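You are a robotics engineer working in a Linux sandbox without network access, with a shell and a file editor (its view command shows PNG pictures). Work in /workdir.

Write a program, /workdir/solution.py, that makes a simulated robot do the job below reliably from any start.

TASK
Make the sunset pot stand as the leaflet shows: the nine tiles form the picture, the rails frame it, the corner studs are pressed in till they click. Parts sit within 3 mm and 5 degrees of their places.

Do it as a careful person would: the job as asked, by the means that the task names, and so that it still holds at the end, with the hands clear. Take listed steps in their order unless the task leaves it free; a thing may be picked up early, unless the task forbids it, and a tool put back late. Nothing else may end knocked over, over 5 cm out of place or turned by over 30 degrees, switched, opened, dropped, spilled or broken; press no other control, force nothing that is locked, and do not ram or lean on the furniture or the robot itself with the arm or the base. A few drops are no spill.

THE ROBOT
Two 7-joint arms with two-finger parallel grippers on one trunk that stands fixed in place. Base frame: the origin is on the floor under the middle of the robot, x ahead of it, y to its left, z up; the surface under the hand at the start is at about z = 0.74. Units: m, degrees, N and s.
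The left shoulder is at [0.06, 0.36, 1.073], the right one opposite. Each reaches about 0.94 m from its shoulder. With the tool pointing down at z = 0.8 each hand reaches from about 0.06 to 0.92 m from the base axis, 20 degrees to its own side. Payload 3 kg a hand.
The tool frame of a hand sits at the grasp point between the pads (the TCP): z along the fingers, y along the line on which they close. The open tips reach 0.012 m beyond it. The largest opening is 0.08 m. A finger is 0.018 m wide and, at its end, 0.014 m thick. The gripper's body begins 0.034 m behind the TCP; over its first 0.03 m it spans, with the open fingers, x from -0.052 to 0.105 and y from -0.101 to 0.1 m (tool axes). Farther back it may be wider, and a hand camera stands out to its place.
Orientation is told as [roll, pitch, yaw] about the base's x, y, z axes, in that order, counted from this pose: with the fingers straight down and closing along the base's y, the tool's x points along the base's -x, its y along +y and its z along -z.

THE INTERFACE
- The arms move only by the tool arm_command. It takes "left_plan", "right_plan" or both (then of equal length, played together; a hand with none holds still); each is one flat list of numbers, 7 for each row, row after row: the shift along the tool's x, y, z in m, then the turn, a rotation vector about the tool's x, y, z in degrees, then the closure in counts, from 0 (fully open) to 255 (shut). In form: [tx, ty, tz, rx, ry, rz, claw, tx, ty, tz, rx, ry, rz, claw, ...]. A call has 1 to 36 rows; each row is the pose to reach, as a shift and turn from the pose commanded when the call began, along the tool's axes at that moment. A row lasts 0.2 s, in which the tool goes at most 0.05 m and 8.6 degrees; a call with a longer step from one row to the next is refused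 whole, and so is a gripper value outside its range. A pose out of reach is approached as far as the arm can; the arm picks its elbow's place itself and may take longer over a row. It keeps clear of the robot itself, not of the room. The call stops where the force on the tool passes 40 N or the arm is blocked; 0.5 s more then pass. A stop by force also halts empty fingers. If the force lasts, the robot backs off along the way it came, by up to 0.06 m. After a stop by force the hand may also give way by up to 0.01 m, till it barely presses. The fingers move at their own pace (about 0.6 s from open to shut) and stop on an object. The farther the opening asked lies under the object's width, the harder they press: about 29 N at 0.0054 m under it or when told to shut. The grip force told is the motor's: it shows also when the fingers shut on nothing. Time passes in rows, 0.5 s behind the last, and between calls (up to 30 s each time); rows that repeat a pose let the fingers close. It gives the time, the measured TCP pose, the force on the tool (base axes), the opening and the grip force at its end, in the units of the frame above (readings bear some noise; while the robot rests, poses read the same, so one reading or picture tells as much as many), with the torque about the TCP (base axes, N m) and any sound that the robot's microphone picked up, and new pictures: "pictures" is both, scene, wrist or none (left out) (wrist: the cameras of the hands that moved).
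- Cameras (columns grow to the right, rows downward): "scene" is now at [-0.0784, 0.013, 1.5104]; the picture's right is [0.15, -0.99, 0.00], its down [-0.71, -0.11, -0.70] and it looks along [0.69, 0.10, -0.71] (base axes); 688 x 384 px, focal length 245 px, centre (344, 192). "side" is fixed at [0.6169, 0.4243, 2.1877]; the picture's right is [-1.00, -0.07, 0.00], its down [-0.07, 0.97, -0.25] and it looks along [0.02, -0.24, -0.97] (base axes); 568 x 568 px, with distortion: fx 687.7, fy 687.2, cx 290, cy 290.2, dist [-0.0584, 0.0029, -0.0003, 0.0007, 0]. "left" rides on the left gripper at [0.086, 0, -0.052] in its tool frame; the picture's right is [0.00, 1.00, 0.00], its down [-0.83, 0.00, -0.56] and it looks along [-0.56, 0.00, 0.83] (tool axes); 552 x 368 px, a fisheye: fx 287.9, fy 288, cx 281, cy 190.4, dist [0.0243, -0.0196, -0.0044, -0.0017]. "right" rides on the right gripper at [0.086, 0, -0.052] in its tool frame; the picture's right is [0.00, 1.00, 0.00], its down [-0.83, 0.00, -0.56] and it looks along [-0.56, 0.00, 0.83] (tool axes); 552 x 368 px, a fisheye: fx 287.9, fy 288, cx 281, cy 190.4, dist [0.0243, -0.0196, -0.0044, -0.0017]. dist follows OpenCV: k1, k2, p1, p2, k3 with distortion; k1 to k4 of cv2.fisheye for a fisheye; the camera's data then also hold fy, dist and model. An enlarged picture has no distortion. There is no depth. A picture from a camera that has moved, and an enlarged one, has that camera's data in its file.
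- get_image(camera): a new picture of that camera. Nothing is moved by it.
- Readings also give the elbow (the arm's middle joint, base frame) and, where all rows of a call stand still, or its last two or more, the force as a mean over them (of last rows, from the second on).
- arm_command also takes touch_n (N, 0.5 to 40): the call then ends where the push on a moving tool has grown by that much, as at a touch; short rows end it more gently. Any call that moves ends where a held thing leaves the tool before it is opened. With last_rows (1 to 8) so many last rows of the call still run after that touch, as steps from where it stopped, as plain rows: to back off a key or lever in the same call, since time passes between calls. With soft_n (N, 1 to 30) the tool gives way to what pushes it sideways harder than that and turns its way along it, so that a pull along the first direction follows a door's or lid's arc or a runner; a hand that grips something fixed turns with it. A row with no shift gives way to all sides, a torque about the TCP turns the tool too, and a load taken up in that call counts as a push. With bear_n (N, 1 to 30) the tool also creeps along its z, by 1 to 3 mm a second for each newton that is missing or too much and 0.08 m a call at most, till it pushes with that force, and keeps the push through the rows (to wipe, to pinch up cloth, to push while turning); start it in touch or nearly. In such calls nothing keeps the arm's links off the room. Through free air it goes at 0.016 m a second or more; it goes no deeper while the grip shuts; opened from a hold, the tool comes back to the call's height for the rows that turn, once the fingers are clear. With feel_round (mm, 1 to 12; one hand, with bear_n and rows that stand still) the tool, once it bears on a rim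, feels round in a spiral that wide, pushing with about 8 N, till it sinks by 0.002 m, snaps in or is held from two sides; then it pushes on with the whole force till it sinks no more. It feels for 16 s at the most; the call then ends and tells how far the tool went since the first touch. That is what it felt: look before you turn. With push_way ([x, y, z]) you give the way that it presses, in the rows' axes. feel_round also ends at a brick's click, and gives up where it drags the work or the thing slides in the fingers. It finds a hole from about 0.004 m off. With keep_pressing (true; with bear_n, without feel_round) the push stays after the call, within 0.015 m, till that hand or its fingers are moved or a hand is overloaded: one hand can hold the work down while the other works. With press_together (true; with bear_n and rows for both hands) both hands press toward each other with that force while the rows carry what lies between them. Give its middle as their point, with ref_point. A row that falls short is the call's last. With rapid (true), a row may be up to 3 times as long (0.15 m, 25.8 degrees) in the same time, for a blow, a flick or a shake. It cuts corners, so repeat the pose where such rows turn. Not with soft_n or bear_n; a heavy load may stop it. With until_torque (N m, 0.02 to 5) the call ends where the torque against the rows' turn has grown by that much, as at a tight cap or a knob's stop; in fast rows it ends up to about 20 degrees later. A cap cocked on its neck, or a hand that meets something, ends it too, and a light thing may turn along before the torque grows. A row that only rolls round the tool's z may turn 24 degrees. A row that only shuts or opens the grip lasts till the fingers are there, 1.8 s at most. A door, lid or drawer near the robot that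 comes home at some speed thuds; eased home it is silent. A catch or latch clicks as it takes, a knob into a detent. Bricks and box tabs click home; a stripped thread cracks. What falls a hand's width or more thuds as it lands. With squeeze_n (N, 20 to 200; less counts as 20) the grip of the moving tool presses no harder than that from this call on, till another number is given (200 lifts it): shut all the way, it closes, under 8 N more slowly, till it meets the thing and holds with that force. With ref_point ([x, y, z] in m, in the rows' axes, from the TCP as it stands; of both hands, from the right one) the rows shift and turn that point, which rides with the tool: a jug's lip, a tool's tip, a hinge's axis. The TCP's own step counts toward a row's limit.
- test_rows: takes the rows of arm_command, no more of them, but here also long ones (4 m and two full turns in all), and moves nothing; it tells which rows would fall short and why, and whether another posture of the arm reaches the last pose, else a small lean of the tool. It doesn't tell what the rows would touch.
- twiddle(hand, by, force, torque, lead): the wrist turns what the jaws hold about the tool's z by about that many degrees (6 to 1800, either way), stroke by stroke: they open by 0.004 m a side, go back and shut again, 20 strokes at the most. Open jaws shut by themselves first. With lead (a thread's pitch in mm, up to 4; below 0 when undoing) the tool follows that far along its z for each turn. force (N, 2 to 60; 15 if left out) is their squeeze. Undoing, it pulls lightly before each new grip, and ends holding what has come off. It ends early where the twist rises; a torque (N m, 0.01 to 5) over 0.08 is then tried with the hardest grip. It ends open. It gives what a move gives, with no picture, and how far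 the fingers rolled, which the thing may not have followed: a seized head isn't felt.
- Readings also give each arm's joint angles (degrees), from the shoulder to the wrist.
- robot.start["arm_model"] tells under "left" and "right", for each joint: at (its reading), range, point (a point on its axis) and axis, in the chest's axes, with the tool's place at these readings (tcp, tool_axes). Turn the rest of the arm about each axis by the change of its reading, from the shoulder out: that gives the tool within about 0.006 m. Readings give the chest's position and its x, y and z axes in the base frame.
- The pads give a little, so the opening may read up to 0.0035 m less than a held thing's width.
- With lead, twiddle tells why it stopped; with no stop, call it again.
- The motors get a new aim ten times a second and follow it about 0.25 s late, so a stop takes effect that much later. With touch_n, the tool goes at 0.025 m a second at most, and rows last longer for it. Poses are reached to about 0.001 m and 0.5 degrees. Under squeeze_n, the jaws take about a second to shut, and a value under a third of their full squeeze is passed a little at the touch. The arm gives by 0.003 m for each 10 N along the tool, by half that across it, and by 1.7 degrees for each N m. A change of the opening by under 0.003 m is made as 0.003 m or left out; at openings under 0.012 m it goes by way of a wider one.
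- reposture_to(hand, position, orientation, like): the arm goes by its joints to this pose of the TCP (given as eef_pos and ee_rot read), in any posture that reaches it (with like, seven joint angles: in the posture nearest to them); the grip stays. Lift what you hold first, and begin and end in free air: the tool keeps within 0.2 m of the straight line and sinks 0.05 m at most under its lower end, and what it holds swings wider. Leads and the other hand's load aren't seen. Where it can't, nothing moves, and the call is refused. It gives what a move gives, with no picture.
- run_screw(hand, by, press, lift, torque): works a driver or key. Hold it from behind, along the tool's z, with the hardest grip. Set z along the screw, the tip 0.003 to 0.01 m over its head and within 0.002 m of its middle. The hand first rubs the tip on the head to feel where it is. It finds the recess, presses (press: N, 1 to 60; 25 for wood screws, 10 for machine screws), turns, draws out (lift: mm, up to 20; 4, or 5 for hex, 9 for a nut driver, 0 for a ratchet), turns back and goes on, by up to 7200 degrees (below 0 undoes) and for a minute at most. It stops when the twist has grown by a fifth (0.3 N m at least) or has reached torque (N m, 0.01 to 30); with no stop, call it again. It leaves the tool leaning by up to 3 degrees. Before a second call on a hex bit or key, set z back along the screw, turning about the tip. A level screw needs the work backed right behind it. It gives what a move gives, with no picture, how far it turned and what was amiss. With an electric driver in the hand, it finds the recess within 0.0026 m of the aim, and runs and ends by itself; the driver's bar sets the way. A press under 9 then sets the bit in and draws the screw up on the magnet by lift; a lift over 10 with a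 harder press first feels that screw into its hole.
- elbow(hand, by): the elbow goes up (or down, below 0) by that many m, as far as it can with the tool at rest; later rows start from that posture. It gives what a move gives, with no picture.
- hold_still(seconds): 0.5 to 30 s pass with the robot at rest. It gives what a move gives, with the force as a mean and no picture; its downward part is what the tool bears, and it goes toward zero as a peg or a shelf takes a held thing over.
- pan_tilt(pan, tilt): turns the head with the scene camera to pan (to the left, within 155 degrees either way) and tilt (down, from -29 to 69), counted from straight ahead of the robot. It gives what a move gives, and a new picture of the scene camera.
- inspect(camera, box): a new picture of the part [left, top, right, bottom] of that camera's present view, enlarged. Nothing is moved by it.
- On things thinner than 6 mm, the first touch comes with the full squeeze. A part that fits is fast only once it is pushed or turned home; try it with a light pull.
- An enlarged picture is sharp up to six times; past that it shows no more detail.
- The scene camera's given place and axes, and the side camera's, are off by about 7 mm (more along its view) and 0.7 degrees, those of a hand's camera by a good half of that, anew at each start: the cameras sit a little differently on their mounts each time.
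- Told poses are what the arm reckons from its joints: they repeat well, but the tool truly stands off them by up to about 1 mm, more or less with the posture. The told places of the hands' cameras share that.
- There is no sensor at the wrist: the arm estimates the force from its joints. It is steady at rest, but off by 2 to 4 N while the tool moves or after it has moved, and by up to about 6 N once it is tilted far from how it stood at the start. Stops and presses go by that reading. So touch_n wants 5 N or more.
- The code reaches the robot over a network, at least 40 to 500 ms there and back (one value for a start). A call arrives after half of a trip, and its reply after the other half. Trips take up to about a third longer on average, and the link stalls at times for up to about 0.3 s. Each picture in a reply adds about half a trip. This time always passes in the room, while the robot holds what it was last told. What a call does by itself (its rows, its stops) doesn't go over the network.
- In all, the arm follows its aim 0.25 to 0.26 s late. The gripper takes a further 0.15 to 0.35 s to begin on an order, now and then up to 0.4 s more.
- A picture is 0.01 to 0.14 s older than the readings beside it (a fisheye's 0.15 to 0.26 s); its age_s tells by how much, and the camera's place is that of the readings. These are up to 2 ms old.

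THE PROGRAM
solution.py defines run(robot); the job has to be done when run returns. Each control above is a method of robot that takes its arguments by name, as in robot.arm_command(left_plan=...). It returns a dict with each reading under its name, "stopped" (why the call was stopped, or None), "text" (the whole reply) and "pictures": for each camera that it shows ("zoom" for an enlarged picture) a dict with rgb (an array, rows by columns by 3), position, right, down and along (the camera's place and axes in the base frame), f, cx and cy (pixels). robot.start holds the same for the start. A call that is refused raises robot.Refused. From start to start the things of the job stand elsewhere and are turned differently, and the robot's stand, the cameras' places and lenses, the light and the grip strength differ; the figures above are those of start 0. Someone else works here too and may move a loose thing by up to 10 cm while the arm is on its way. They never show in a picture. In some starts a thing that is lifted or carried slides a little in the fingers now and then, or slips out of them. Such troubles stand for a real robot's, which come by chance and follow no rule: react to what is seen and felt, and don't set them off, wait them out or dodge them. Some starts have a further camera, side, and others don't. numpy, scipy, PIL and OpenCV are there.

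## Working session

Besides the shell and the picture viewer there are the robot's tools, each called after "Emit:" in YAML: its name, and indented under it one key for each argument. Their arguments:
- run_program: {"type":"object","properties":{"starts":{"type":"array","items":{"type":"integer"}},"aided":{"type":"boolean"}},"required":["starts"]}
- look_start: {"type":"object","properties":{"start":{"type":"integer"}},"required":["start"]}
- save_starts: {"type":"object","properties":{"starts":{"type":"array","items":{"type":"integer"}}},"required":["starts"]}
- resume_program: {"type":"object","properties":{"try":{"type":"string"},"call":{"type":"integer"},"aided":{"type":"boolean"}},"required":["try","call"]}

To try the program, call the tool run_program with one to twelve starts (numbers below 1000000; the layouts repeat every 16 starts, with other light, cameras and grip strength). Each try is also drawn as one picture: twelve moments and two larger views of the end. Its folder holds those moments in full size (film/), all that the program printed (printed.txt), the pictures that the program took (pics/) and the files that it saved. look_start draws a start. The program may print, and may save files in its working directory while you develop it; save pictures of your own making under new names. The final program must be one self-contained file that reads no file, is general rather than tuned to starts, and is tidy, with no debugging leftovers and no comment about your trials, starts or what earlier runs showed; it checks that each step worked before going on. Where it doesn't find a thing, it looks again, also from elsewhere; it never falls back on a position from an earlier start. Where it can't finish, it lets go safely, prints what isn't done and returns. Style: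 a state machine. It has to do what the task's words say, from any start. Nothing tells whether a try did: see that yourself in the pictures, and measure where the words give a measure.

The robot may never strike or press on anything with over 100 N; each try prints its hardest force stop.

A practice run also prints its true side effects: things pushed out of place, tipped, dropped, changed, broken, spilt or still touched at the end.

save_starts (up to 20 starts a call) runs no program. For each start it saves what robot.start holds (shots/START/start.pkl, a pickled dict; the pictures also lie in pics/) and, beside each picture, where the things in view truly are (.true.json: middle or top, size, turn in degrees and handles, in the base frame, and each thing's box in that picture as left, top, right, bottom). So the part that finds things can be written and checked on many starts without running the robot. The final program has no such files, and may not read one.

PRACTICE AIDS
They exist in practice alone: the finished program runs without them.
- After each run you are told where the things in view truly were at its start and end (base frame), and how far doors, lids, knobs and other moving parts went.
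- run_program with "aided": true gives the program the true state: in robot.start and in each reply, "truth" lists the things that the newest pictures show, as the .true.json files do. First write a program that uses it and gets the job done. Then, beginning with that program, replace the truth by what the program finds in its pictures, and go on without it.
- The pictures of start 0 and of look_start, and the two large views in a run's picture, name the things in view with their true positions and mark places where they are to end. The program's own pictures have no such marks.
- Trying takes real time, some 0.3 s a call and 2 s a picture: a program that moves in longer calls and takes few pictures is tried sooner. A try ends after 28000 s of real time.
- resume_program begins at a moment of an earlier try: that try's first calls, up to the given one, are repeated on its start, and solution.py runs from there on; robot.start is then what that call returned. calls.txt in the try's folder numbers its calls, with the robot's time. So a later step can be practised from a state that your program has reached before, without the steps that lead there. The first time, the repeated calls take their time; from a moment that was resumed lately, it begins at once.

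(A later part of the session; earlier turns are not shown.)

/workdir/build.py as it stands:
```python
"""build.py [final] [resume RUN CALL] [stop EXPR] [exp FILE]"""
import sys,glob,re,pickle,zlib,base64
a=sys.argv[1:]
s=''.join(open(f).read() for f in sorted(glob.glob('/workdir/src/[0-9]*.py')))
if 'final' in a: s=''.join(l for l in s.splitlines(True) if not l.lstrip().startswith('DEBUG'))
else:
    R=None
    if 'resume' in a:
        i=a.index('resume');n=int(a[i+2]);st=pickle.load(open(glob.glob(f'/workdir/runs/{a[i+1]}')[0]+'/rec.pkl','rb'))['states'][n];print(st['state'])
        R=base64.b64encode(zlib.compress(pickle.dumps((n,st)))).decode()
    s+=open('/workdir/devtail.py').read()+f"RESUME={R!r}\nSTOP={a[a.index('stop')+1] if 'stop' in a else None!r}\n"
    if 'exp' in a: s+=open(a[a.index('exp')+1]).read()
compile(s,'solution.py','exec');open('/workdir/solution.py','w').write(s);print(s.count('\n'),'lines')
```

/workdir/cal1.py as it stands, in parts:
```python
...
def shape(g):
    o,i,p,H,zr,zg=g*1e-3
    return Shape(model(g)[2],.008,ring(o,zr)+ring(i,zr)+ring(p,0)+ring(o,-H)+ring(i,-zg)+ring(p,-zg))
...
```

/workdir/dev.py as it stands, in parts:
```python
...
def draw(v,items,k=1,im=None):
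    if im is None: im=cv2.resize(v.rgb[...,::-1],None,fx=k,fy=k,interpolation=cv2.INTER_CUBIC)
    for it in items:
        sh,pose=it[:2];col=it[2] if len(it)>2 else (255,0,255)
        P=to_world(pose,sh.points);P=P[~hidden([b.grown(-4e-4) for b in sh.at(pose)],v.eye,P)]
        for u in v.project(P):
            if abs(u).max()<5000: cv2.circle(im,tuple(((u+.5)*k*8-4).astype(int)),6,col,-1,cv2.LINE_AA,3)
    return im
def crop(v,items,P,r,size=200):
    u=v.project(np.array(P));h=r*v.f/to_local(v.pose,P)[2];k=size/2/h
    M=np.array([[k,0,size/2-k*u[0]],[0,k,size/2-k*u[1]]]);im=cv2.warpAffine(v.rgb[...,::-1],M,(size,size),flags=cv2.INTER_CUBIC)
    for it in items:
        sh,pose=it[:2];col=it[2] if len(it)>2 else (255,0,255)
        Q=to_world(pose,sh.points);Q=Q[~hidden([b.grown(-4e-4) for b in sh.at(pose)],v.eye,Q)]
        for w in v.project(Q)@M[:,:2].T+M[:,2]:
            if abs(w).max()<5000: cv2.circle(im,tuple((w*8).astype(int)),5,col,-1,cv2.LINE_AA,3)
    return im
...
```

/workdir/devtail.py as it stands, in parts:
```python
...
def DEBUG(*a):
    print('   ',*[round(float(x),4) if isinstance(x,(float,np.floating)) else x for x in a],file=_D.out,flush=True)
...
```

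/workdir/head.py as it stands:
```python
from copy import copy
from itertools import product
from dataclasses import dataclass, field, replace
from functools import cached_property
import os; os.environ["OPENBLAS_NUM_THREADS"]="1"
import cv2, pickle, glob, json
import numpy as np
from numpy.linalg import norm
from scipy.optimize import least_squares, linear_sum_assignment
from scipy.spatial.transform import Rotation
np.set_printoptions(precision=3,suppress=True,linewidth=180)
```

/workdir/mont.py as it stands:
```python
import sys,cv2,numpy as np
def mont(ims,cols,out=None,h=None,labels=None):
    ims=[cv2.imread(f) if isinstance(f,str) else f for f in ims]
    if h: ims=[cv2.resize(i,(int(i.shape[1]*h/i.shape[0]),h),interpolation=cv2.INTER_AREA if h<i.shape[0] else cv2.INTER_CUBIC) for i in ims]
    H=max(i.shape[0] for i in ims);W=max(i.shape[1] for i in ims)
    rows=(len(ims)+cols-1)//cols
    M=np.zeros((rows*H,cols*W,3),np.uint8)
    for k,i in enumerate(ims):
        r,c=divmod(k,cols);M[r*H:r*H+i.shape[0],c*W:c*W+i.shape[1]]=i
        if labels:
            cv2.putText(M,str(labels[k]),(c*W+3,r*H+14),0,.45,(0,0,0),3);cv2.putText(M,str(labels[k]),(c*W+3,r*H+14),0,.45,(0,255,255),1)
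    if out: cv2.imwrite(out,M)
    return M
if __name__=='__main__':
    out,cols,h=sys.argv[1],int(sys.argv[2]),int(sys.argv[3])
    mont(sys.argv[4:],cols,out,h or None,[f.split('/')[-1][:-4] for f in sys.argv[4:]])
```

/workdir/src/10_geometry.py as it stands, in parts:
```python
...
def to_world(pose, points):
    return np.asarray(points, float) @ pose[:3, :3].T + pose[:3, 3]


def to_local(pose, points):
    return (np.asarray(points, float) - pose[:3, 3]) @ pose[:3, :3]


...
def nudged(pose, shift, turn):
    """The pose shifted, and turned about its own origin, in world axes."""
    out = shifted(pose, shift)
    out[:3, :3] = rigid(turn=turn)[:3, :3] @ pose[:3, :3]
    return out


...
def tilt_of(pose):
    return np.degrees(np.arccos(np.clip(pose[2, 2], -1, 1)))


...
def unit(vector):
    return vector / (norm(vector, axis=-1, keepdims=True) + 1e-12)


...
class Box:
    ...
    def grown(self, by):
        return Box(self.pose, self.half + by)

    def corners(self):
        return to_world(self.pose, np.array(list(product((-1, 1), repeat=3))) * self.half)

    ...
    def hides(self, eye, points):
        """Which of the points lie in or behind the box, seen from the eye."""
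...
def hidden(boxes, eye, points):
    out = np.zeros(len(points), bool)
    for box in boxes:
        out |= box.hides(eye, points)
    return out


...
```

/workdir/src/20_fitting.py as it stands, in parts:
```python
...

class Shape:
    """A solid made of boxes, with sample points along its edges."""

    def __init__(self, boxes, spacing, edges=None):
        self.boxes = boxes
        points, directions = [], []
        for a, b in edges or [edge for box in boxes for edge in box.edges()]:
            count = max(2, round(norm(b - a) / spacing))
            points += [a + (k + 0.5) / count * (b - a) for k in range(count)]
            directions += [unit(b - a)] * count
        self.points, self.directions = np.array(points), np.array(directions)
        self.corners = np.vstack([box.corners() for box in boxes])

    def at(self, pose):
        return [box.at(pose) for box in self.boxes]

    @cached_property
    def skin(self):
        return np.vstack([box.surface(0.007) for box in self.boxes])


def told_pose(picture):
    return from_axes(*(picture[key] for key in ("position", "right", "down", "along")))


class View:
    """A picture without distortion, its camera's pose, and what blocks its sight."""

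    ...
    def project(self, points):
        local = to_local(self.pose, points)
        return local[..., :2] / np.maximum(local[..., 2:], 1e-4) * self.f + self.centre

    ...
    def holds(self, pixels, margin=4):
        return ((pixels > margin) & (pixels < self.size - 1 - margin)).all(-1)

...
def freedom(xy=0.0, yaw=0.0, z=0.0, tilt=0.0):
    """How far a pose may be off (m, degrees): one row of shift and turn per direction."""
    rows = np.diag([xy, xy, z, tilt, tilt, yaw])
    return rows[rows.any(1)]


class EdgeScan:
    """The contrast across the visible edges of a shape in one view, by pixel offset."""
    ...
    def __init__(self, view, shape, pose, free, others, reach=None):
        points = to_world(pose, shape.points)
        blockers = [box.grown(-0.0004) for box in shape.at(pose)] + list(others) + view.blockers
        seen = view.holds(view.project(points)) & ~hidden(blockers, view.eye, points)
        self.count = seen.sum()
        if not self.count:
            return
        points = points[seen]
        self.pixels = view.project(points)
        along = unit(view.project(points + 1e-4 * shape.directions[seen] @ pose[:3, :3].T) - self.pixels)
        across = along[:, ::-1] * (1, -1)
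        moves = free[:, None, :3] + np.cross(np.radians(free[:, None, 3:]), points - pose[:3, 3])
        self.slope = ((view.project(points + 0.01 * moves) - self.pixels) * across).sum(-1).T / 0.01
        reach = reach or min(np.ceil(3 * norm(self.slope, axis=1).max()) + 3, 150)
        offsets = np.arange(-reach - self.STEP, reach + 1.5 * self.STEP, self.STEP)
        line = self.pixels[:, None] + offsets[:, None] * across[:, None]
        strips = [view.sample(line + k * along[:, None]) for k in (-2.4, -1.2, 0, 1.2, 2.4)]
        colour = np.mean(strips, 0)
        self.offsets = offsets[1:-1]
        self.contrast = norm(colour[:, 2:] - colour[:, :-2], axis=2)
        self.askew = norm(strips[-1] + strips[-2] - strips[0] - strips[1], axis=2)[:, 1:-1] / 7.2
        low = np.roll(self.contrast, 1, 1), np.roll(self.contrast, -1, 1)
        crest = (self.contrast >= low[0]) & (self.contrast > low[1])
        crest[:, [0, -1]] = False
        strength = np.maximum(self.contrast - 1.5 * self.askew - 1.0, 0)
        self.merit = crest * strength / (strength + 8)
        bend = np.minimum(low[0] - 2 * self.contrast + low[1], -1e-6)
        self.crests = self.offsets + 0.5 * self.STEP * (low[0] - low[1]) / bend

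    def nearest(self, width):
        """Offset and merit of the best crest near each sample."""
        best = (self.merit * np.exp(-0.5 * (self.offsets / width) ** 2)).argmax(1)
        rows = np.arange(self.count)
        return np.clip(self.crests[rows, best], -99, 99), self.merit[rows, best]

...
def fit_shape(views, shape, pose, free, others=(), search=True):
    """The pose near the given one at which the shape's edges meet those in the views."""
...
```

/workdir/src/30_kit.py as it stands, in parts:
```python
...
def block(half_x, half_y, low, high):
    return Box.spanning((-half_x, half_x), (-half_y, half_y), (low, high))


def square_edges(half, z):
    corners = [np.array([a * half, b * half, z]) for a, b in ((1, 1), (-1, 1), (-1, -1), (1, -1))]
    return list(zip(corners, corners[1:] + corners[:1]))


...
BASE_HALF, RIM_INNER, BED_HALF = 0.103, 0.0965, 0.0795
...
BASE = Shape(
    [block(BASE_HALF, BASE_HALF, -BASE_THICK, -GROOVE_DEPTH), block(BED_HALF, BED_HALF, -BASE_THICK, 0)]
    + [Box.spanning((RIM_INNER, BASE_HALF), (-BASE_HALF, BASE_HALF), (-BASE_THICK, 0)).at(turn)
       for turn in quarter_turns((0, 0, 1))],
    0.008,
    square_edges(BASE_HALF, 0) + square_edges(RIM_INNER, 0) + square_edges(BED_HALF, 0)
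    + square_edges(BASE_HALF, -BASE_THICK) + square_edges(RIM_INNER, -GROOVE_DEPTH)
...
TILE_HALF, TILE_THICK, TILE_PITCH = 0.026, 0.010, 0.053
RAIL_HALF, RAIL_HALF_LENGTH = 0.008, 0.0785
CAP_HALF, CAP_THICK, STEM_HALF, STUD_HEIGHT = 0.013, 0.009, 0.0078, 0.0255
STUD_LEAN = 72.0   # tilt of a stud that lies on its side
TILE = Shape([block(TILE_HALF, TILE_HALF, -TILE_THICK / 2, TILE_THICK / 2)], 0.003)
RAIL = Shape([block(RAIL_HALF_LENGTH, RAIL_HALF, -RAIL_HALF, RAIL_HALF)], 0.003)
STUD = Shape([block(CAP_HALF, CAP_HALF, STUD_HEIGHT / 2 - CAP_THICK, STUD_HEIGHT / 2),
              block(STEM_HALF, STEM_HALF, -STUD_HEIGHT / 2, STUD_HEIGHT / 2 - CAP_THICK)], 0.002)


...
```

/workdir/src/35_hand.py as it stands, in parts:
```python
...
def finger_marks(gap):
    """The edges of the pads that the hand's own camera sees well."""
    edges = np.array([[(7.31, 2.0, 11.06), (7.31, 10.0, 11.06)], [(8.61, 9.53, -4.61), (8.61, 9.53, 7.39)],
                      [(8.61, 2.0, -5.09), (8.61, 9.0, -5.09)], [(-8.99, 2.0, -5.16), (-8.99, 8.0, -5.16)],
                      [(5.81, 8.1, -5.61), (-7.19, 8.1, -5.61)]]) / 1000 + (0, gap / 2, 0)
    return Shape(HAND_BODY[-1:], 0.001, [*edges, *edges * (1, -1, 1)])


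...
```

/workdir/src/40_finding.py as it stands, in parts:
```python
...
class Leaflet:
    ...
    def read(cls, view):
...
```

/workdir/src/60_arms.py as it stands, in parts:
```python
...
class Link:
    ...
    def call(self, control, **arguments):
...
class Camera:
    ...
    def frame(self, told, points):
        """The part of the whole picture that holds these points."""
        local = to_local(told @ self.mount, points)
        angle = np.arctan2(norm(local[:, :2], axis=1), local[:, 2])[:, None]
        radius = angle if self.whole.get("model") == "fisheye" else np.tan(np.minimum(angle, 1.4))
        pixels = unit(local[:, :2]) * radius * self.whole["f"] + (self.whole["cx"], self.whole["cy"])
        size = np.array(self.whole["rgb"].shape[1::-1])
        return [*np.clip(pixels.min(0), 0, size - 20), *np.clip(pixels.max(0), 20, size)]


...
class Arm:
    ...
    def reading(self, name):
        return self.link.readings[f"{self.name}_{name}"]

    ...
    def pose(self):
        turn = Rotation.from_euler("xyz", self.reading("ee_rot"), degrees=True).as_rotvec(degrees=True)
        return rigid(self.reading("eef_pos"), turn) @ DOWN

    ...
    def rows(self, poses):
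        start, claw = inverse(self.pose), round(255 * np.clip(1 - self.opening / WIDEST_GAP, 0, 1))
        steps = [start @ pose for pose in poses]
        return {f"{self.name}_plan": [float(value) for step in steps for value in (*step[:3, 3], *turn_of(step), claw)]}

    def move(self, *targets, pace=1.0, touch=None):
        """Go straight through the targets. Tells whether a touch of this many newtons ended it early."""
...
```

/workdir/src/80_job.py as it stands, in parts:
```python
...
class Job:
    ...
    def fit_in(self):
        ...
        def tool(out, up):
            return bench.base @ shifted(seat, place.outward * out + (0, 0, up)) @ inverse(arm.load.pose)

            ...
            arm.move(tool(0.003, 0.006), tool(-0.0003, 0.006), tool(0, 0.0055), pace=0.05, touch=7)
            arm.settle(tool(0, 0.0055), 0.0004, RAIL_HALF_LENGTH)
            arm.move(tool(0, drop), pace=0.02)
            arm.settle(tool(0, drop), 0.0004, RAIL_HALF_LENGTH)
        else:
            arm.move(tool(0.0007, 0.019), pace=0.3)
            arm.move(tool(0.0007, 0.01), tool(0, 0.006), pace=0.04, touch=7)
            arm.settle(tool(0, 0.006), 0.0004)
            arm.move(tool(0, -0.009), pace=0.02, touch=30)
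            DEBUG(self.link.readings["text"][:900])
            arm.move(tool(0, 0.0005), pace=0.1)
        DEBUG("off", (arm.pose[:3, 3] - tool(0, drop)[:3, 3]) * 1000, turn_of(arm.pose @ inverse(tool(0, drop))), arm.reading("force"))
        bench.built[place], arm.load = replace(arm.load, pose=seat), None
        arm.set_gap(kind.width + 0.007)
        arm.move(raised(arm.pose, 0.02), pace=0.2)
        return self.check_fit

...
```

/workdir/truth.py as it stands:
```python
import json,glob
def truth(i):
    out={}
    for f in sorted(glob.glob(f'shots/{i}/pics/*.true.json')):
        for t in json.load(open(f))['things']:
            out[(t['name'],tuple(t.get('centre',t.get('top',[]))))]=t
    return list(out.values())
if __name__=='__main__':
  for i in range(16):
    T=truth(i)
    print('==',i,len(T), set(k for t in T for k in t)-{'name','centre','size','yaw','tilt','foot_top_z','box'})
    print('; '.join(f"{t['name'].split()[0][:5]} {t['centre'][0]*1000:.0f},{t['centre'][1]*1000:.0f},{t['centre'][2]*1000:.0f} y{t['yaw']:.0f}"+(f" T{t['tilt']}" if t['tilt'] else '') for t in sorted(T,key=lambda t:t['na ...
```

View /workdir/runs/009_start29/film.png

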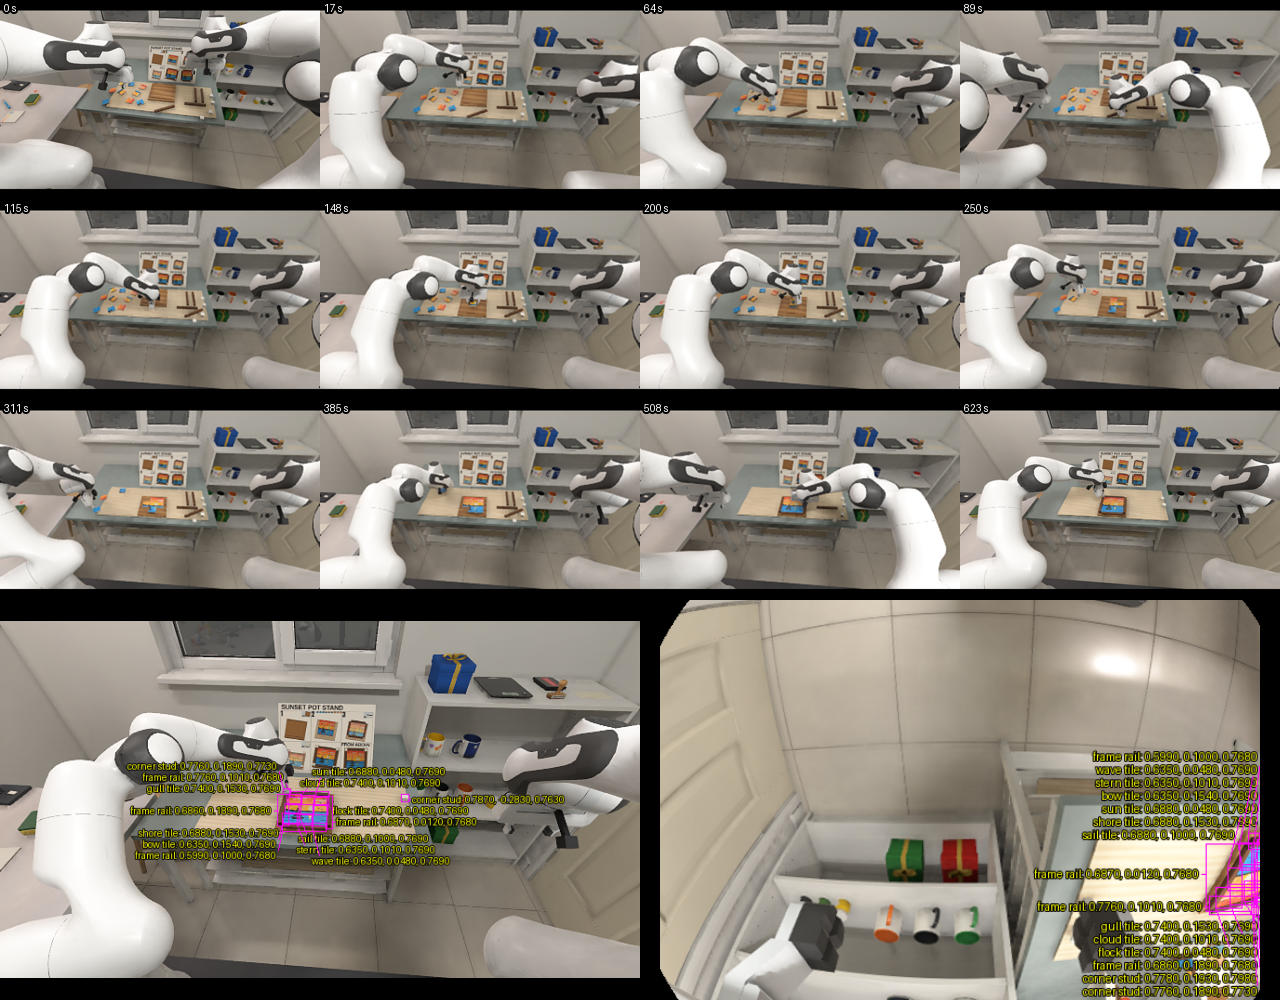

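```bash
cd /workdir && cat >> dev.py <<'EOF'
class Run:
    def __init__(s,pat):
        s.D=sorted(glob.glob(f'/workdir/runs/{pat}'))[-1];s.__dict__.update(pickle.load(open(s.D+'/rec.pkl','rb')))
        F=sorted(f for f in glob.glob(s.D+'/pics/*.png') if not f.split('/')[-1].startswith('000'));F.sort(key=lambda f:int(f.split('/')[-1].split('_')[0]))
        idx=[k for k,l in enumerate(s.log) if isinstance(l[2],dict) and l[2]['pictures']]
        s.file=dict(zip(idx,F[-len(idx):] if len(F)>=len(idx) else F));s.npics=(len(idx),len(F))
    def pic(s,k): return dict(list(s.log[k][2]['pictures'].values())[0],rgb=cv2.imread(s.file[k])[...,::-1].copy())
    def view(s,n):
        f=s.fits[n];v=View(s.pic(f['call']));v.pose=f['pose'];v.blockers=[Box(*b) for b in f['blockers']];return v
    def show(s,ns,size=300,cols=5,over=True,k=1.5):
        ims=[]
        for n in ns:
            f=s.fits[n];sh=globals()[f['shape']];v=s.view(n)
            ims.append(cv2.resize(draw(v,[(sh,f['fit'])]*over),(size,size),interpolation=cv2.INTER_AREA) if sh in(BASE,RAIL) or not k else crop(v,[(sh,f['fit'])]*over,f['fit'][:3,3],k*norm(sh.corners[0]),size))
        mont(ims,cols,'/workdir/v/m.png',labels=[f"{n} {s.fits[n]['tag']}" for n in ns])
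    def calls(s,a,b,h=None):
        for k in range(a,b):
            n,kw,r=s.log[k];hh=h or ('right' if 'right_plan' in kw else 'left')
            if isinstance(r,str):print(k,n,r);continue
            print(k,n[:7],len(kw.get(hh+'_plan',[]))//7,{a:b for a,b in kw.items() if 'plan' not in a and a!='box'},*[r.get(hh+x) for x in('_eef_pos','_force','_finger_gap','_grasp_force')],str(r['stopped'] or '')[:110],r.get('sound',''))
EOF
python3 -c "
from dev import *
r=Run('009*');print(r.npics);r.calls(349,358);print(r.log[353][2]['text']);print(r.log[353][2].keys());print(r.log[373][2]['stopped'])
r.show([8,47,53,64,77,83,84,85,87,88])"
```

```text
(87, 87)
349 arm_com 2 {} [0.7767, 0.1924, 0.8096] [0.4, 0.4, -1.1] 0.0254 29.5  
350 arm_com 10 {'touch_n': 7} [0.7759, 0.1928, 0.7964] [-0.6, 1.0, -0.9] 0.0254 29.6  
351 arm_com 2 {} [0.776, 0.1924, 0.7957] [0.0, 1.5, -0.6] 0.0254 29.2  
352 arm_com 2 {} [0.7761, 0.1924, 0.7965] [1.0, 1.4, -1.3] 0.0254 29.7  
353 arm_com 18 {'touch_n': 30} [0.7764, 0.1909, 0.7897] [-7.5, 0.6, 12.7] 0.0254 29.8  
354 arm_com 2 {} [0.7762, 0.1909, 0.7907] [-0.2, 0.0, -1.2] 0.0331 0.1  
355 arm_com 2 {} [0.7764, 0.1913, 0.8214] [-0.2, 0.4, -1.5] 0.0331 0.0  
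356 arm_com 2 {} [0.7763, 0.1918, 0.8212] [-0.3, 0.8, -1.1] 0.0413 0.0  
357 arm_com 2 {} [0.7763, 0.1921, 0.8617] [0.2, 0.1, 0.0] 0.0413 0.0  
time: 578.9
left_eef_pos: [0.7764, 0.1909, 0.7897]
left_ee_rot: [0.6, -3.1, -90.1]
left_force: [-7.5, 0.6, 12.7]
left_torque: [-0.13, 0.1, 0.07]
left_finger_gap: 0.0254
left_grasp_force: 29.8
left_joint angles: [-4.3, 57.1, 22.8, 77.5, -21.5, 48.6, -67.2]
left_elbow: [0.3678, 0.3509, 1.1809]
right_eef_pos: [0.4192, -0.4797, 1.0026]
right_ee_rot: [0.0, 0.2, -0.2]
right_force: [0.7, 1.0, 0.6]
right_torque: [-0.11, 0.18, 0.2]
right_finger_gap: 0.0796
right_grasp_force: 0.1
right_joint angles: [-30.3, -24.8, 12.2, 154.5, 6.6, 50.2, -23.3]
right_elbow: [0.0181, -0.3151, 1.3941]
left joints allow a turn about the tool's z of: [150.0, -210.0]
chest position: [-0.0005, -0.0001, 1.073]
chest axes: [[1.0, 0.0, 0.0005], [0.0, 1.0, 0.0001], [-0.0005, -0.0001, 1.0]]
head pan, tilt: [4.1, 41.9]
dict_keys(['stopped', 'text', 'time', 'left_eef_pos', 'left_ee_rot', 'left_force', 'left_torque', 'left_finger_gap', 'left_grasp_force', 'left_joint angles', 'left_elbow', 'right_eef_pos', 'right_ee_rot', 'right_force', 'right_torque', 'right_finger_gap', 'right_grasp_force', 'right_joint angles', 'right_elbow', "left joints allow a turn about the tool's z of", 'chest position', 'chest axes', 'head pan, tilt', 'truth', 'pictures'])
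stopped in row 4 (left hand): the force on the tool changed by as much as was asked; the commanded pose now lies on the row's line, as far along as the tool got
```

View /workdir/v/m.png

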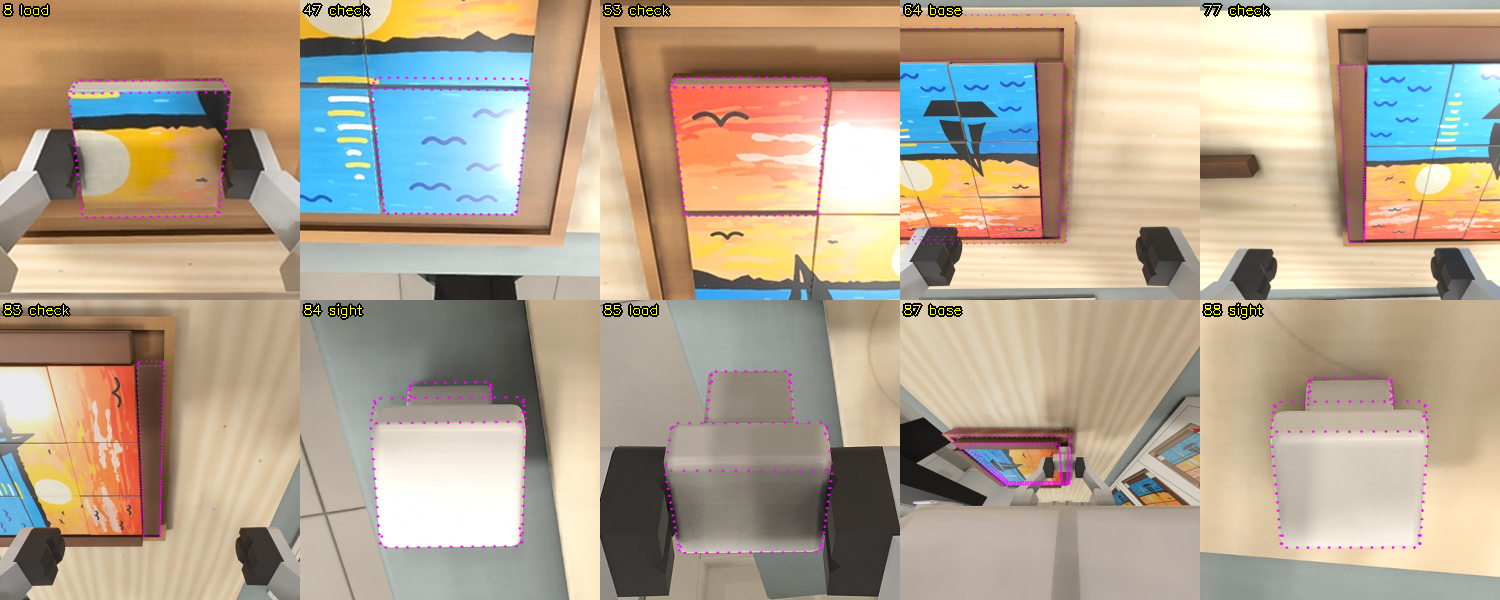

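```bash
cd /workdir && python3 -c "
from dev import *
r=Run('009*');r.show([13,85,79],size=520,cols=3,over=False,k=1.05)"
```

```text
(no output)
```

View /workdir/v/m.png

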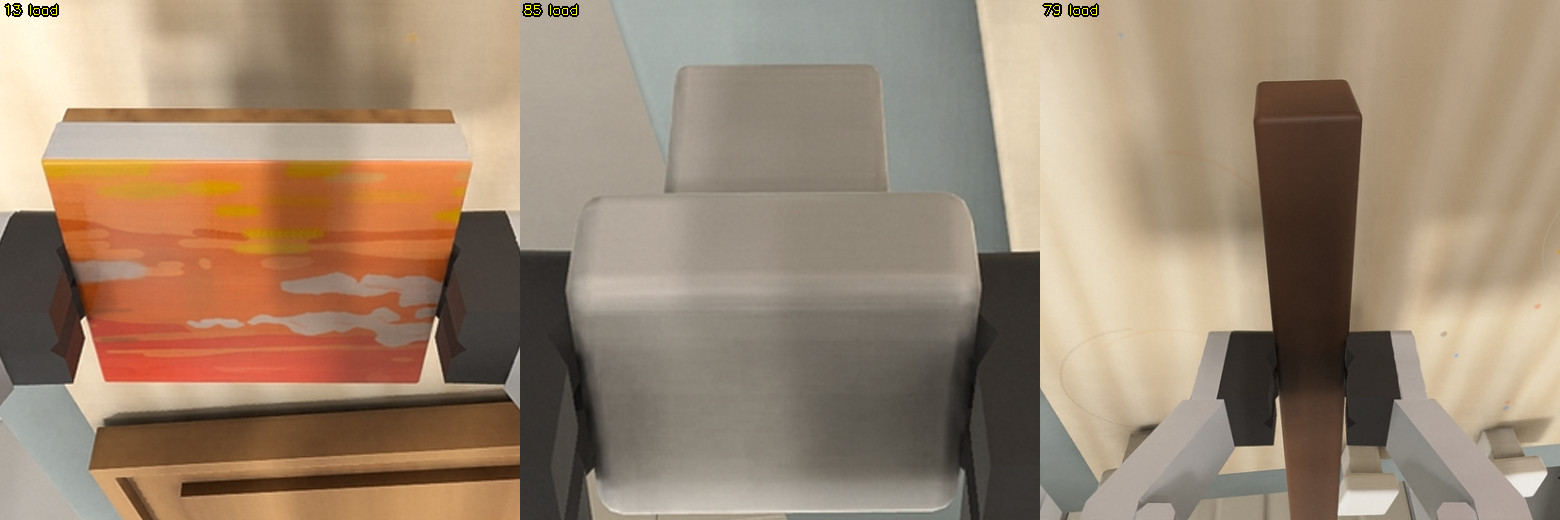

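```bash
cd /workdir && python3 - <<'EOF'
p='/workdir/src/20_fitting.py';s=open(p).read()
a=s.index('class Shape:');b=s.index('    def at(self, pose):')
s=s[:a]+'''class Shape:
    """A solid made of boxes, with sample points along its edges."""

    def __init__(self, boxes, spacing, radii=None, edges=None):
        """The edges are the given sharp ones, or else those of the boxes, rounded by the radii."""
        self.boxes = boxes
        self.corners = np.vstack([box.corners() for box in boxes])
        if edges:
            edges = [(a, b, np.zeros((2, 3))) for a, b in edges]
        else:
            edges = [(a, b, radius * np.diag(np.sign(a - box.pose[:3, 3]))[np.isclose(a, b)])
                     for box, radius in zip(boxes, radii or [0] * len(boxes)) for a, b in box.edges()]
        samples = []
        for a, b, bevel in edges:
            count = max(1, round(norm(b - a) / spacing))
            samples += [(a + (k + 0.5) / count * (b - a), unit(b - a), bevel) for k in range(count)]
        self.points, self.directions, self.bevels = map(np.array, zip(*samples))

    def outline(self, pose, eye):
        """Where the sample points appear from the eye, and which of them the shape itself hides."""
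        facing = (self.bevels @ (to_local(pose, eye) - self.points)[..., None])[..., 0]
        bulge = unit(np.where((facing > 0).all(1, keepdims=True), 1.0, abs(facing[:, ::-1])))
        points = to_world(pose, self.points + ((bulge - 1)[..., None] * self.bevels).sum(1))
        core = [box.grown(-0.0004) for box in self.at(pose)]
        return points, hidden(core, eye, to_world(pose, self.points))

'''+s[b:]
s=s.replace('''        points = to_world(pose, shape.points)
        blockers = [box.grown(-0.0004) for box in shape.at(pose)] + list(others) + view.blockers
        seen = view.holds(view.project(points)) & ~hidden(blockers, view.eye, points)
''','''        points, behind = shape.outline(pose, view.eye)
        seen = view.holds(view.project(points)) & ~behind & ~hidden([*others, *view.blockers], view.eye, points)
        self.seen = seen
''').replace("        across = along[:, ::-1] * (1, -1)\n","        across = self.across = along[:, ::-1] * (1, -1)\n")
open(p,'w').write(s)
p='/workdir/dev.py';s=open(p).read()
s=s.replace("P=to_world(pose,sh.points);P=P[~hidden([b.grown(-4e-4) for b in sh.at(pose)],v.eye,P)]","P,hid=sh.outline(pose,v.eye);P=P[~hid]").replace("Q=to_world(pose,sh.points);Q=Q[~hidden([b.grown(-4e-4) for b in sh.at(pose)],v.eye,Q)]","Q,hid=sh.outline(pose,v.eye);Q=Q[~hid]")
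open(p,'w').write(s)
EOF
cat > dims.py <<'EOF'
from dev import *
import sys
R=[Run(p) for p in sys.argv[1:]]
def fixed(boxes,sp,radii,ref):
    # same sample counts as ref
    sh=Shape(boxes,1e9,radii);E=[e for b in boxes for e in b.edges()];E0=[e for b in ref for e in b.edges()];S=[]
    for (a,b),(a0,b0),bev in zip(E,E0,sh.bevels):
        n=max(1,round(norm(b0-a0)/sp));S+=[(a+(.12+.76*(k+.5)/n)*(b-a),unit(b-a),bev) for k in range(n)]
    sh.points,sh.directions,sh.bevels=map(np.array,zip(*S));return sh
def stud(g): g=g*1e-3;return [block(.013,.013,.0125-g[0],.0125),block(g[1],g[1],.0125-g[2],.0125-g[0])],[g[3],g[4]]
def tile(g): g=g*1e-3;return [block(.026,.026,.005-g[0],.005),block(g[1],g[1],.005-g[2],.005-g[0])],[g[3],1e-6]
def rail(g): g=g*1e-3;return [block(g[0],.008,-.008,.008)],[g[1]]
for name,fn,g0 in (('STUD',stud,[8,7.8,25.2,1.5,1]),('TILE',tile,[6.5,25.3,10,.2]),('RAIL',rail,[78.5,1])):
    g=np.array(g0,float);ref=fn(g)[0];mk=lambda g:fixed(fn(g)[0],.002,fn(g)[1],ref)
    I=[(r.view(n),f) for r in R for n,f in enumerate(r.fits) if f['shape']==name and f['tag'] in('sight','load') and f['f']>380 and (f['tag']=='load' or tilt_of(f['fit'])<3)][:16]
    P=[f['fit'] if f['tag']=='sight' else f['prior'] for v,f in I]
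    for it in range(3):
        sh=mk(g);M=[]
        for k,(v,f) in enumerate(I):
            P[k]=fit_shape([v],sh,P[k],freedom(.001,1,.001,1),search=it==0).pose
            sc=EdgeScan(v,sh,P[k],freedom(.001),[],9);o,m=sc.nearest(4 if it==0 else 2);M.append((sc.seen,sc.pixels+o[:,None]*sc.across,sc.across,m*(m>.35)))
        def res(y):
            sh=mk(y[:len(g)]);out=[]
            for (v,f),p,d,(seen,q,n,m) in zip(I,P,y[len(g):].reshape(-1,6),M):
                pp=nudged(p,d[:3]*1e-3,d[3:]);out+=[((v.project(sh.outline(pp,v.eye)[0][seen])-q)*n).sum(1)*m,d*.05]
                if f['tag']=='sight': out+=[pp[:2,2]*57*8]
                else: out+=[(pp[:3,2]-f['prior'][:3,2])*57*2]
            return np.concatenate(out)
        o=least_squares(res,np.r_[g,np.zeros(6*len(I))],loss='soft_l1',f_scale=.4,max_nfev=12,diff_step=None);g=o.x[:len(g)]
        P=[nudged(p,d[:3]*1e-3,d[3:]) for p,d in zip(P,o.x[len(g):].reshape(-1,6))]
    print(name,len(I),g,'med',np.median(abs(o.fun)).round(2),'z',np.array([p[2,3]*1e3 for p,(v,f) in zip(P,I) if f['tag']=='sight']).round(1))
EOF
python3 dims.py '009*'
```

```text
STUD 4 [ 9.219  8.151 26.463  2.174  2.864] med 0.1 z [753.7 763.4]
TILE 16 [ 6.837 25.69   9.401  0.621] med 0.13 z [755.1 754.6 755.  755.  754.9 755.  755.1]
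RAIL 6 [78.751  0.514] med 0.07 z [757.7 757.8 757.6 757.7]
```

```bash
cd /workdir && python3 -c "
from dev import *
import collections
print(collections.Counter((t['name'].split()[1],tuple(t['size']),t['centre'][2],str(t.get('foot_top_z'))) for i in range(16) for t in truth(i) if t['tilt']<1))
" && sed -i 's/M.append((sc.seen,sc.pixels+o\[:,None\]\*sc.across,sc.across,m\*(m>.35)))/cre=((sh.bevels@(to_local(P[k],v.eye)-sh.points)[...,None])[...,0]>0).all(1)[sc.seen];M.append((sc.seen,sc.pixels+o[:,None]*sc.across,sc.across,m*(m>.35)*np.where(cre\&(name!="TILE"),.05,1)))/' dims.py && sed -i 's/,\[g\[3\],g\[4\]\]/,[.002,.0011]/; s/\[g\[3\],1e-6\]/[1e-6,1e-6]/' dims.py && python3 dims.py '009*'
```

```text
Counter({('tile', (0.052, 0.052, 0.01), 0.755, '[0.75, 0.76]'): 100, ('rail', (0.157, 0.016, 0.016), 0.758, '[0.75, 0.766]'): 62, ('stud', (0.026, 0.026, 0.026), 0.763, '[0.75, 0.775]'): 38, ('tile', (0.052, 0.052, 0.01), 0.745, '[0.74, 0.75]'): 7, ('stud', (0.026, 0.026, 0.026), 0.753, '[0.74, 0.765]'): 7, ('rail', (0.157, 0.016, 0.016), 0.748, '[0.74, 0.756]'): 1})
STUD 4 [  8.99    8.025  25.404 -18.423  37.496] med 0.09 z [753.4 763.2]
TILE 16 [   6.553   25.939    9.15  -109.265] med 0.11 z [754.4 753.9 754.2 753.7 754.3 754.3 754.4]
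RAIL 6 [78.684  0.408] med 0.07 z [757.7 757.5 757.6 757.7]
```

```bash
cd /workdir && cat > ed.py <<'EOF'
import glob
def sub(n,*pairs):
    p=glob.glob(f'/workdir/src/{n}*.py')[0] if isinstance(n,int) else n;s=open(p).read()
    for a,b in zip(pairs[::2],pairs[1::2]):
        assert s.count(a)==1,(s.count(a),a[:70]);s=s.replace(a,b)
    open(p,'w').write(s)
def span(n,start,end,new):
    p=glob.glob(f'/workdir/src/{n}*.py')[0];s=open(p).read();assert s.count(start)==1,(s.count(start),start)
    a=s.index(start);b=s.index(end,a+1) if end else len(s);open(p,'w').write(s[:a]+new+s[b:])
EOF
python3 - <<'EOF'
from ed import *
span(20,'    def outline(self','    def at(self, pose)','''    def outline(self, pose, view):
        """Where the sample points appear in a view, and which of them show no edge there."""
        sight = to_local(pose, view.eye) - self.points
        facing = (self.bevels @ sight[..., None])[..., 0]
        crease = (facing > 0).all(1)
        bulge = unit(np.where(crease[:, None], 1.0, abs(facing[:, ::-1])))
        points = to_world(pose, self.points + ((bulge - 1)[..., None] * self.bevels).sum(1))
        soft = crease & (norm(self.bevels[:, 0], axis=1) * view.f > 4.5 * norm(sight, axis=1))
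        core = [box.grown(-0.0004) for box in self.at(pose)]
        return points, soft | hidden(core, view.eye, to_world(pose, self.points))

''')
sub(20,'shape.outline(pose, view.eye)','shape.outline(pose, view)')
sub(30,'''    square_edges(BASE_HALF, 0) + square_edges(RIM_INNER, 0)''','''    edges=square_edges(BASE_HALF, 0) + square_edges(RIM_INNER, 0)''',
'0.009, 0.0078, 0.0255','0.009, 0.008, 0.0255',
'Shape([block(TILE_HALF, TILE_HALF, -TILE_THICK / 2, TILE_THICK / 2)], 0.003)','''Shape([block(TILE_HALF, TILE_HALF, -0.002, TILE_THICK / 2), block(0.0256, 0.0256, -TILE_THICK / 2, -0.002)],
             0.003, radii=(0.0005, 0.0009))''',
'-RAIL_HALF, RAIL_HALF)], 0.003)','-RAIL_HALF, RAIL_HALF)], 0.003, radii=(0.0007,))',
'STUD_HEIGHT / 2 - CAP_THICK)], 0.002)','STUD_HEIGHT / 2 - CAP_THICK)],\n             0.002, radii=(0.002, 0.0011))')
sub(35,'0.001, [*edges','0.001, edges=[*edges')
span(60,'        local = to_local(told @ self.mount, points)','        size = np.array(self.whole','''        local = to_local(told @ self.mount, points)
        flat = np.clip(local[:, :2] / np.maximum(local[:, 2:], 0.01), -0.8, 0.8)
        if self.whole.get("model") == "fisheye":
            flat = unit(flat) * np.arctan(norm(flat, axis=1, keepdims=True))
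        pixels = flat * self.whole["f"] + (self.whole["cx"], self.whole["cy"])
''')
span(80,'            arm.move(tool(0, -0.009)','        DEBUG("off"','''            arm.move(tool(0, -0.0005), pace=0.02, touch=7)
            DEBUG("seat", (arm.pose[:3, 3] - tool(0, 0)[:3, 3]) * 1000, arm.reading("force"))
            r = self.link.call("arm_command", **arm.rows([arm.pose] * 6), bear_n=30)
            DEBUG([l for l in r["text"].splitlines() if not l.startswith(("left", "right", "chest", "head"))], list(r)[-6:])
''')
sub('/workdir/dev.py','P,hid=sh.outline(pose,v.eye)','P,hid=sh.outline(pose,v)','Q,hid=sh.outline(pose,v.eye)','Q,hid=sh.outline(pose,v)')
EOF
python3 -c "
from dev import *
r=Run('009*')
for n in (4,9,15,64,81,87,91,85):
    l=r.log[r.fits[n]['call']];p=l[2]['pictures']['zoom'];print(np.round(l[1]['box']),p['f'],p['cx'],p['cy'])"
python3 build.py resume '009*' 340
```

```text
[248.   0. 552. 294.] 203.3 115.8 435.8
[ 21.  64. 530. 368.] 175.7 290.0 237.8
[  0.  47. 552. 365.] 128.7 275.8 275.8
[113.  69. 442. 292.] 403.4 283.3 294.2
[  2.  95. 540. 368.] 145.9 312.8 238.7
[  0.  55. 552. 351.] 142.8 306.1 245.5
[  0.  49. 552. 325.] 162.6 288.8 280.7
[186. 198. 360. 354.] 784.9 302.9 5.3
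choose
1630 lines
```

Emit:
resume_program:
  try: "009_start29"
  call: 340
  aided: true

```text
start 29: the program ran to its end; ended at 686 s after 69 calls; force stops 0; side effects: none; picture: runs/010_start29/film.png
truly, at the start (base frame, m): gull tile middle [0.761, 0.517, 0.751], turned 99.0 degrees; cloud tile middle [0.658, 0.337, 0.755], turned 172.0 degrees; flock tile middle [0.833, 0.276, 0.755], turned -109.0 degrees; shore tile middle [0.747, 0.433, 0.755], turned 153.0 degrees; sail tile middle [0.862, 0.476, 0.755], turned 134.0 degrees; sun tile middle [0.748, 0.31, 0.755], turned 65.0 degrees; bow tile middle [0.859, 0.385, 0.755], turned 100.0 degrees; stern tile middle [0.651, 0.255, 0.755], turned 32.0 degrees; wave tile middle [0.623, 0.517, 0.752], turned 21.0 degrees; frame rail middle [0.686, -0.156, 0.758], turned -89.0 degrees; frame rail middle [0.612, 0.063, 0.758], turned 118.0 degrees; frame rail middle [0.795, -0.164, 0.758], turned 0.0 degrees; frame rail middle [0.795, -0.216, 0.758], turned 0.0 degrees; corner stud middle [0.787, -0.283, 0.763], turned 1.0 degrees; corner stud middle [0.615, -0.258, 0.763], turned 8.0 degrees; corner stud middle [0.562, -0.199, 0.753], turned 80.0 degrees
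truly, at the end (base frame, m): gull tile middle [0.741, 0.153, 0.769], turned -90.0 degrees; cloud tile middle [0.741, 0.101, 0.769], turned -90.0 degrees; flock tile middle [0.74, 0.048, 0.769], turned -90.0 degrees; shore tile middle [0.689, 0.153, 0.769], turned -90.0 degrees; sail tile middle [0.688, 0.101, 0.769], turned -90.0 degrees; sun tile middle [0.688, 0.049, 0.769], turned -90.0 degrees; bow tile middle [0.636, 0.154, 0.769], turned -90.0 degrees; stern tile middle [0.635, 0.101, 0.769], turned -90.0 degrees; wave tile middle [0.636, 0.048, 0.769], turned -90.0 degrees; frame rail middle [0.776, 0.101, 0.768], turned -90.0 degrees; frame rail middle [0.689, 0.189, 0.768], turned 180.0 degrees; frame rail middle [0.688, 0.012, 0.768], turned 0.0 degrees; frame rail middle [0.6, 0.1, 0.768], turned 90.0 degrees; corner stud middle [0.6, 0.013, 0.773], turned -1.0 degrees; corner stud middle [0.615, -0.258, 0.763], turned 8.0 degrees; corner stud middle [0.776, 0.189, 0.773], turned 90.0 degrees
In step fit_in: the left arm fell short.
In step fit_in: the right arm fell short.
In step fit_in: the right arm fell short.
```

```bash
cd /workdir && grep -v "choose\|pick \|check_fit" runs/010_start29/out.txt | cut -c1-420 | head -40; python3 -c "
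from dev import *
r=Run('010*');r.calls(13,23)"
```

```text
[343] t=553 real=446 sight left stud None at [ 561.14 -197.4   753.34] tilt 0 lean 0 depth 0.0075 open 0.040 cost 0.7 -> the far left stud
    sight #0 d [ 2.03 -0.95 -0.2 ] r [-0.21 -0.01  1.17] share 0.72 merit 0.56 n 86
    load #1 d [0.35 0.05 0.89] r [-0.18 -0.17 -0.16] share 0.83 merit 0.54 n 64
[350] t=565 real=456 fit_in 
    load #2 d [ 0.26  0.05 -0.29] r [ 0.13 -0.02 -0.03] share 0.88 merit 0.73 n 65
    base #3 d [ 0.28  0.49 -0.01] r [ 0.    0.   -0.02] share 0.95 merit 0.67 n 64
    drop 0.0
    seat [-0.44 -0.11  1.33] [0.2, 1.4, 2.0]
    ['time: 583.0', 'heard: snap'] ['chest position', 'chest axes', 'head pan, tilt', 'heard', 'truth', 'pictures']
    off [ 0.16 -0.01 -0.07] [-0.09 -0.05 -0.27] [-12.7, 3.8, 30.7]
>>> In step fit_in: the left arm fell short.
[363] t=587 real=481 recover 
[365] t=589 real=482 survey 
[369] t=593 real=499 sight right stud None at [ 714.28 -284.31  763.34] tilt 0 lean 0 depth 0.0075 open 0.040 cost 0.5 -> the near left stud
    sight #4 d [ 0.09 -0.25  0.62] r [-0.01 -0.37  0.27] share 0.84 merit 0.63 n 88
    load #5 d [-0.31  0.02  1.03] r [ 0.14 -0.14  0.05] share 0.76 merit 0.50 n 62
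[376] t=618 real=514 fit_in 
    load #6 d [ 0.13  0.   -0.17] r [-0.05  0.61  0.01] share 0.79 merit 0.56 n 62
    base #7 d [-0.71 -1.37 -0.29] r [ 0.    0.   -0.71] share 0.95 merit 0.55 n 59
    drop 0.0
    seat [-0.37  0.44  2.36] [-0.1, 0.5, 5.8]
    ['time: 633.0', 'heard: snap'] ['chest position', 'chest axes', 'head pan, tilt', 'heard', 'truth', 'pictures']
    off [-0.27  0.54  0.36] [-0.3  -0.33 -0.32] [-10.2, -9.6, 29.2]
>>> In step fit_in: the right arm fell short.
[386] t=637 real=539 recover 
[388] t=639 real=541 survey 
[393] t=645 real=558 sight right stud None at [ 787.24 -282.44  763.34] tilt 0 lean 0 depth 0.0075 open 0.040 cost 0.5 -> the near right stud
    sight #8 d [-0.11 -0.04  0.65] r [ 0.07 -0.45  0.31] share 0.81 merit 0.58 n 86
    load #9 d [-0.7   0.02  1.58] r [-0.14  0.49  0.1 ] share 0.82 merit 0.55 n 62
[400] t=669 real=572 fit_in 
    load #10 d [ 0.59  0.07 -0.76] r [-0.15  2.04 -0.01] share 0.84 merit 0.61 n 63
    base #11 d [1.22 0.29 0.39] r [ 0.    0.   -0.15] share 0.81 merit 0.51 n 52
    drop 0.0
    seat [0.62 0.34 1.73] [-1.5, -1.0, 7.6]
    ['time: 682.1', 'heard: snap'] ['chest position', 'chest axes', 'head pan, tilt', 'heard', 'truth', 'pictures']
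    off [0.92 0.04 0.23] [-0.01 -0.36 -0.1 ] [-11.0, -7.8, 29.9]
>>> In step fit_in: the right arm fell short.
13 arm_com 10 {'touch_n': 7} [0.7759, 0.1894, 0.7975] [0.3, 0.9, 0.2] 0.0254 29.4  
14 arm_com 2 {} [0.7758, 0.1893, 0.7975] [0.3, 0.8, 0.2] 0.0254 29.3  
15 arm_com 2 {} [0.7758, 0.1891, 0.7965] [0.2, 0.8, 0.4] 0.0254 29.2  
16 arm_com 2 {} [0.7772, 0.189, 0.7974] [-0.3, 0.8, -0.1] 0.0254 29.6  
17 arm_com 2 {} [0.7753, 0.1887, 0.7972] [-0.3, 0.3, -0.6] 0.0254 30.2  
18 arm_com 2 {} [0.7765, 0.1889, 0.7971] [-0.3, -0.7, -0.7] 0.0254 29.1  
19 arm_com 9 {'touch_n': 7} [0.7756, 0.189, 0.7926] [0.2, 1.4, 2.0] 0.0254 29.6  
20 arm_com 6 {'bear_n': 30} [0.7762, 0.1891, 0.7912] [-12.7, 3.8, 30.7] 0.0254 29.0  
21 arm_com 2 {} [0.7763, 0.189, 0.7911] [0.9, -0.1, 0.9] 0.0331 0.1  
22 arm_com 4 {} [0.7755, 0.1894, 0.7961] [-0.7, 0.5, -0.6] 0.0331 0.0  
```

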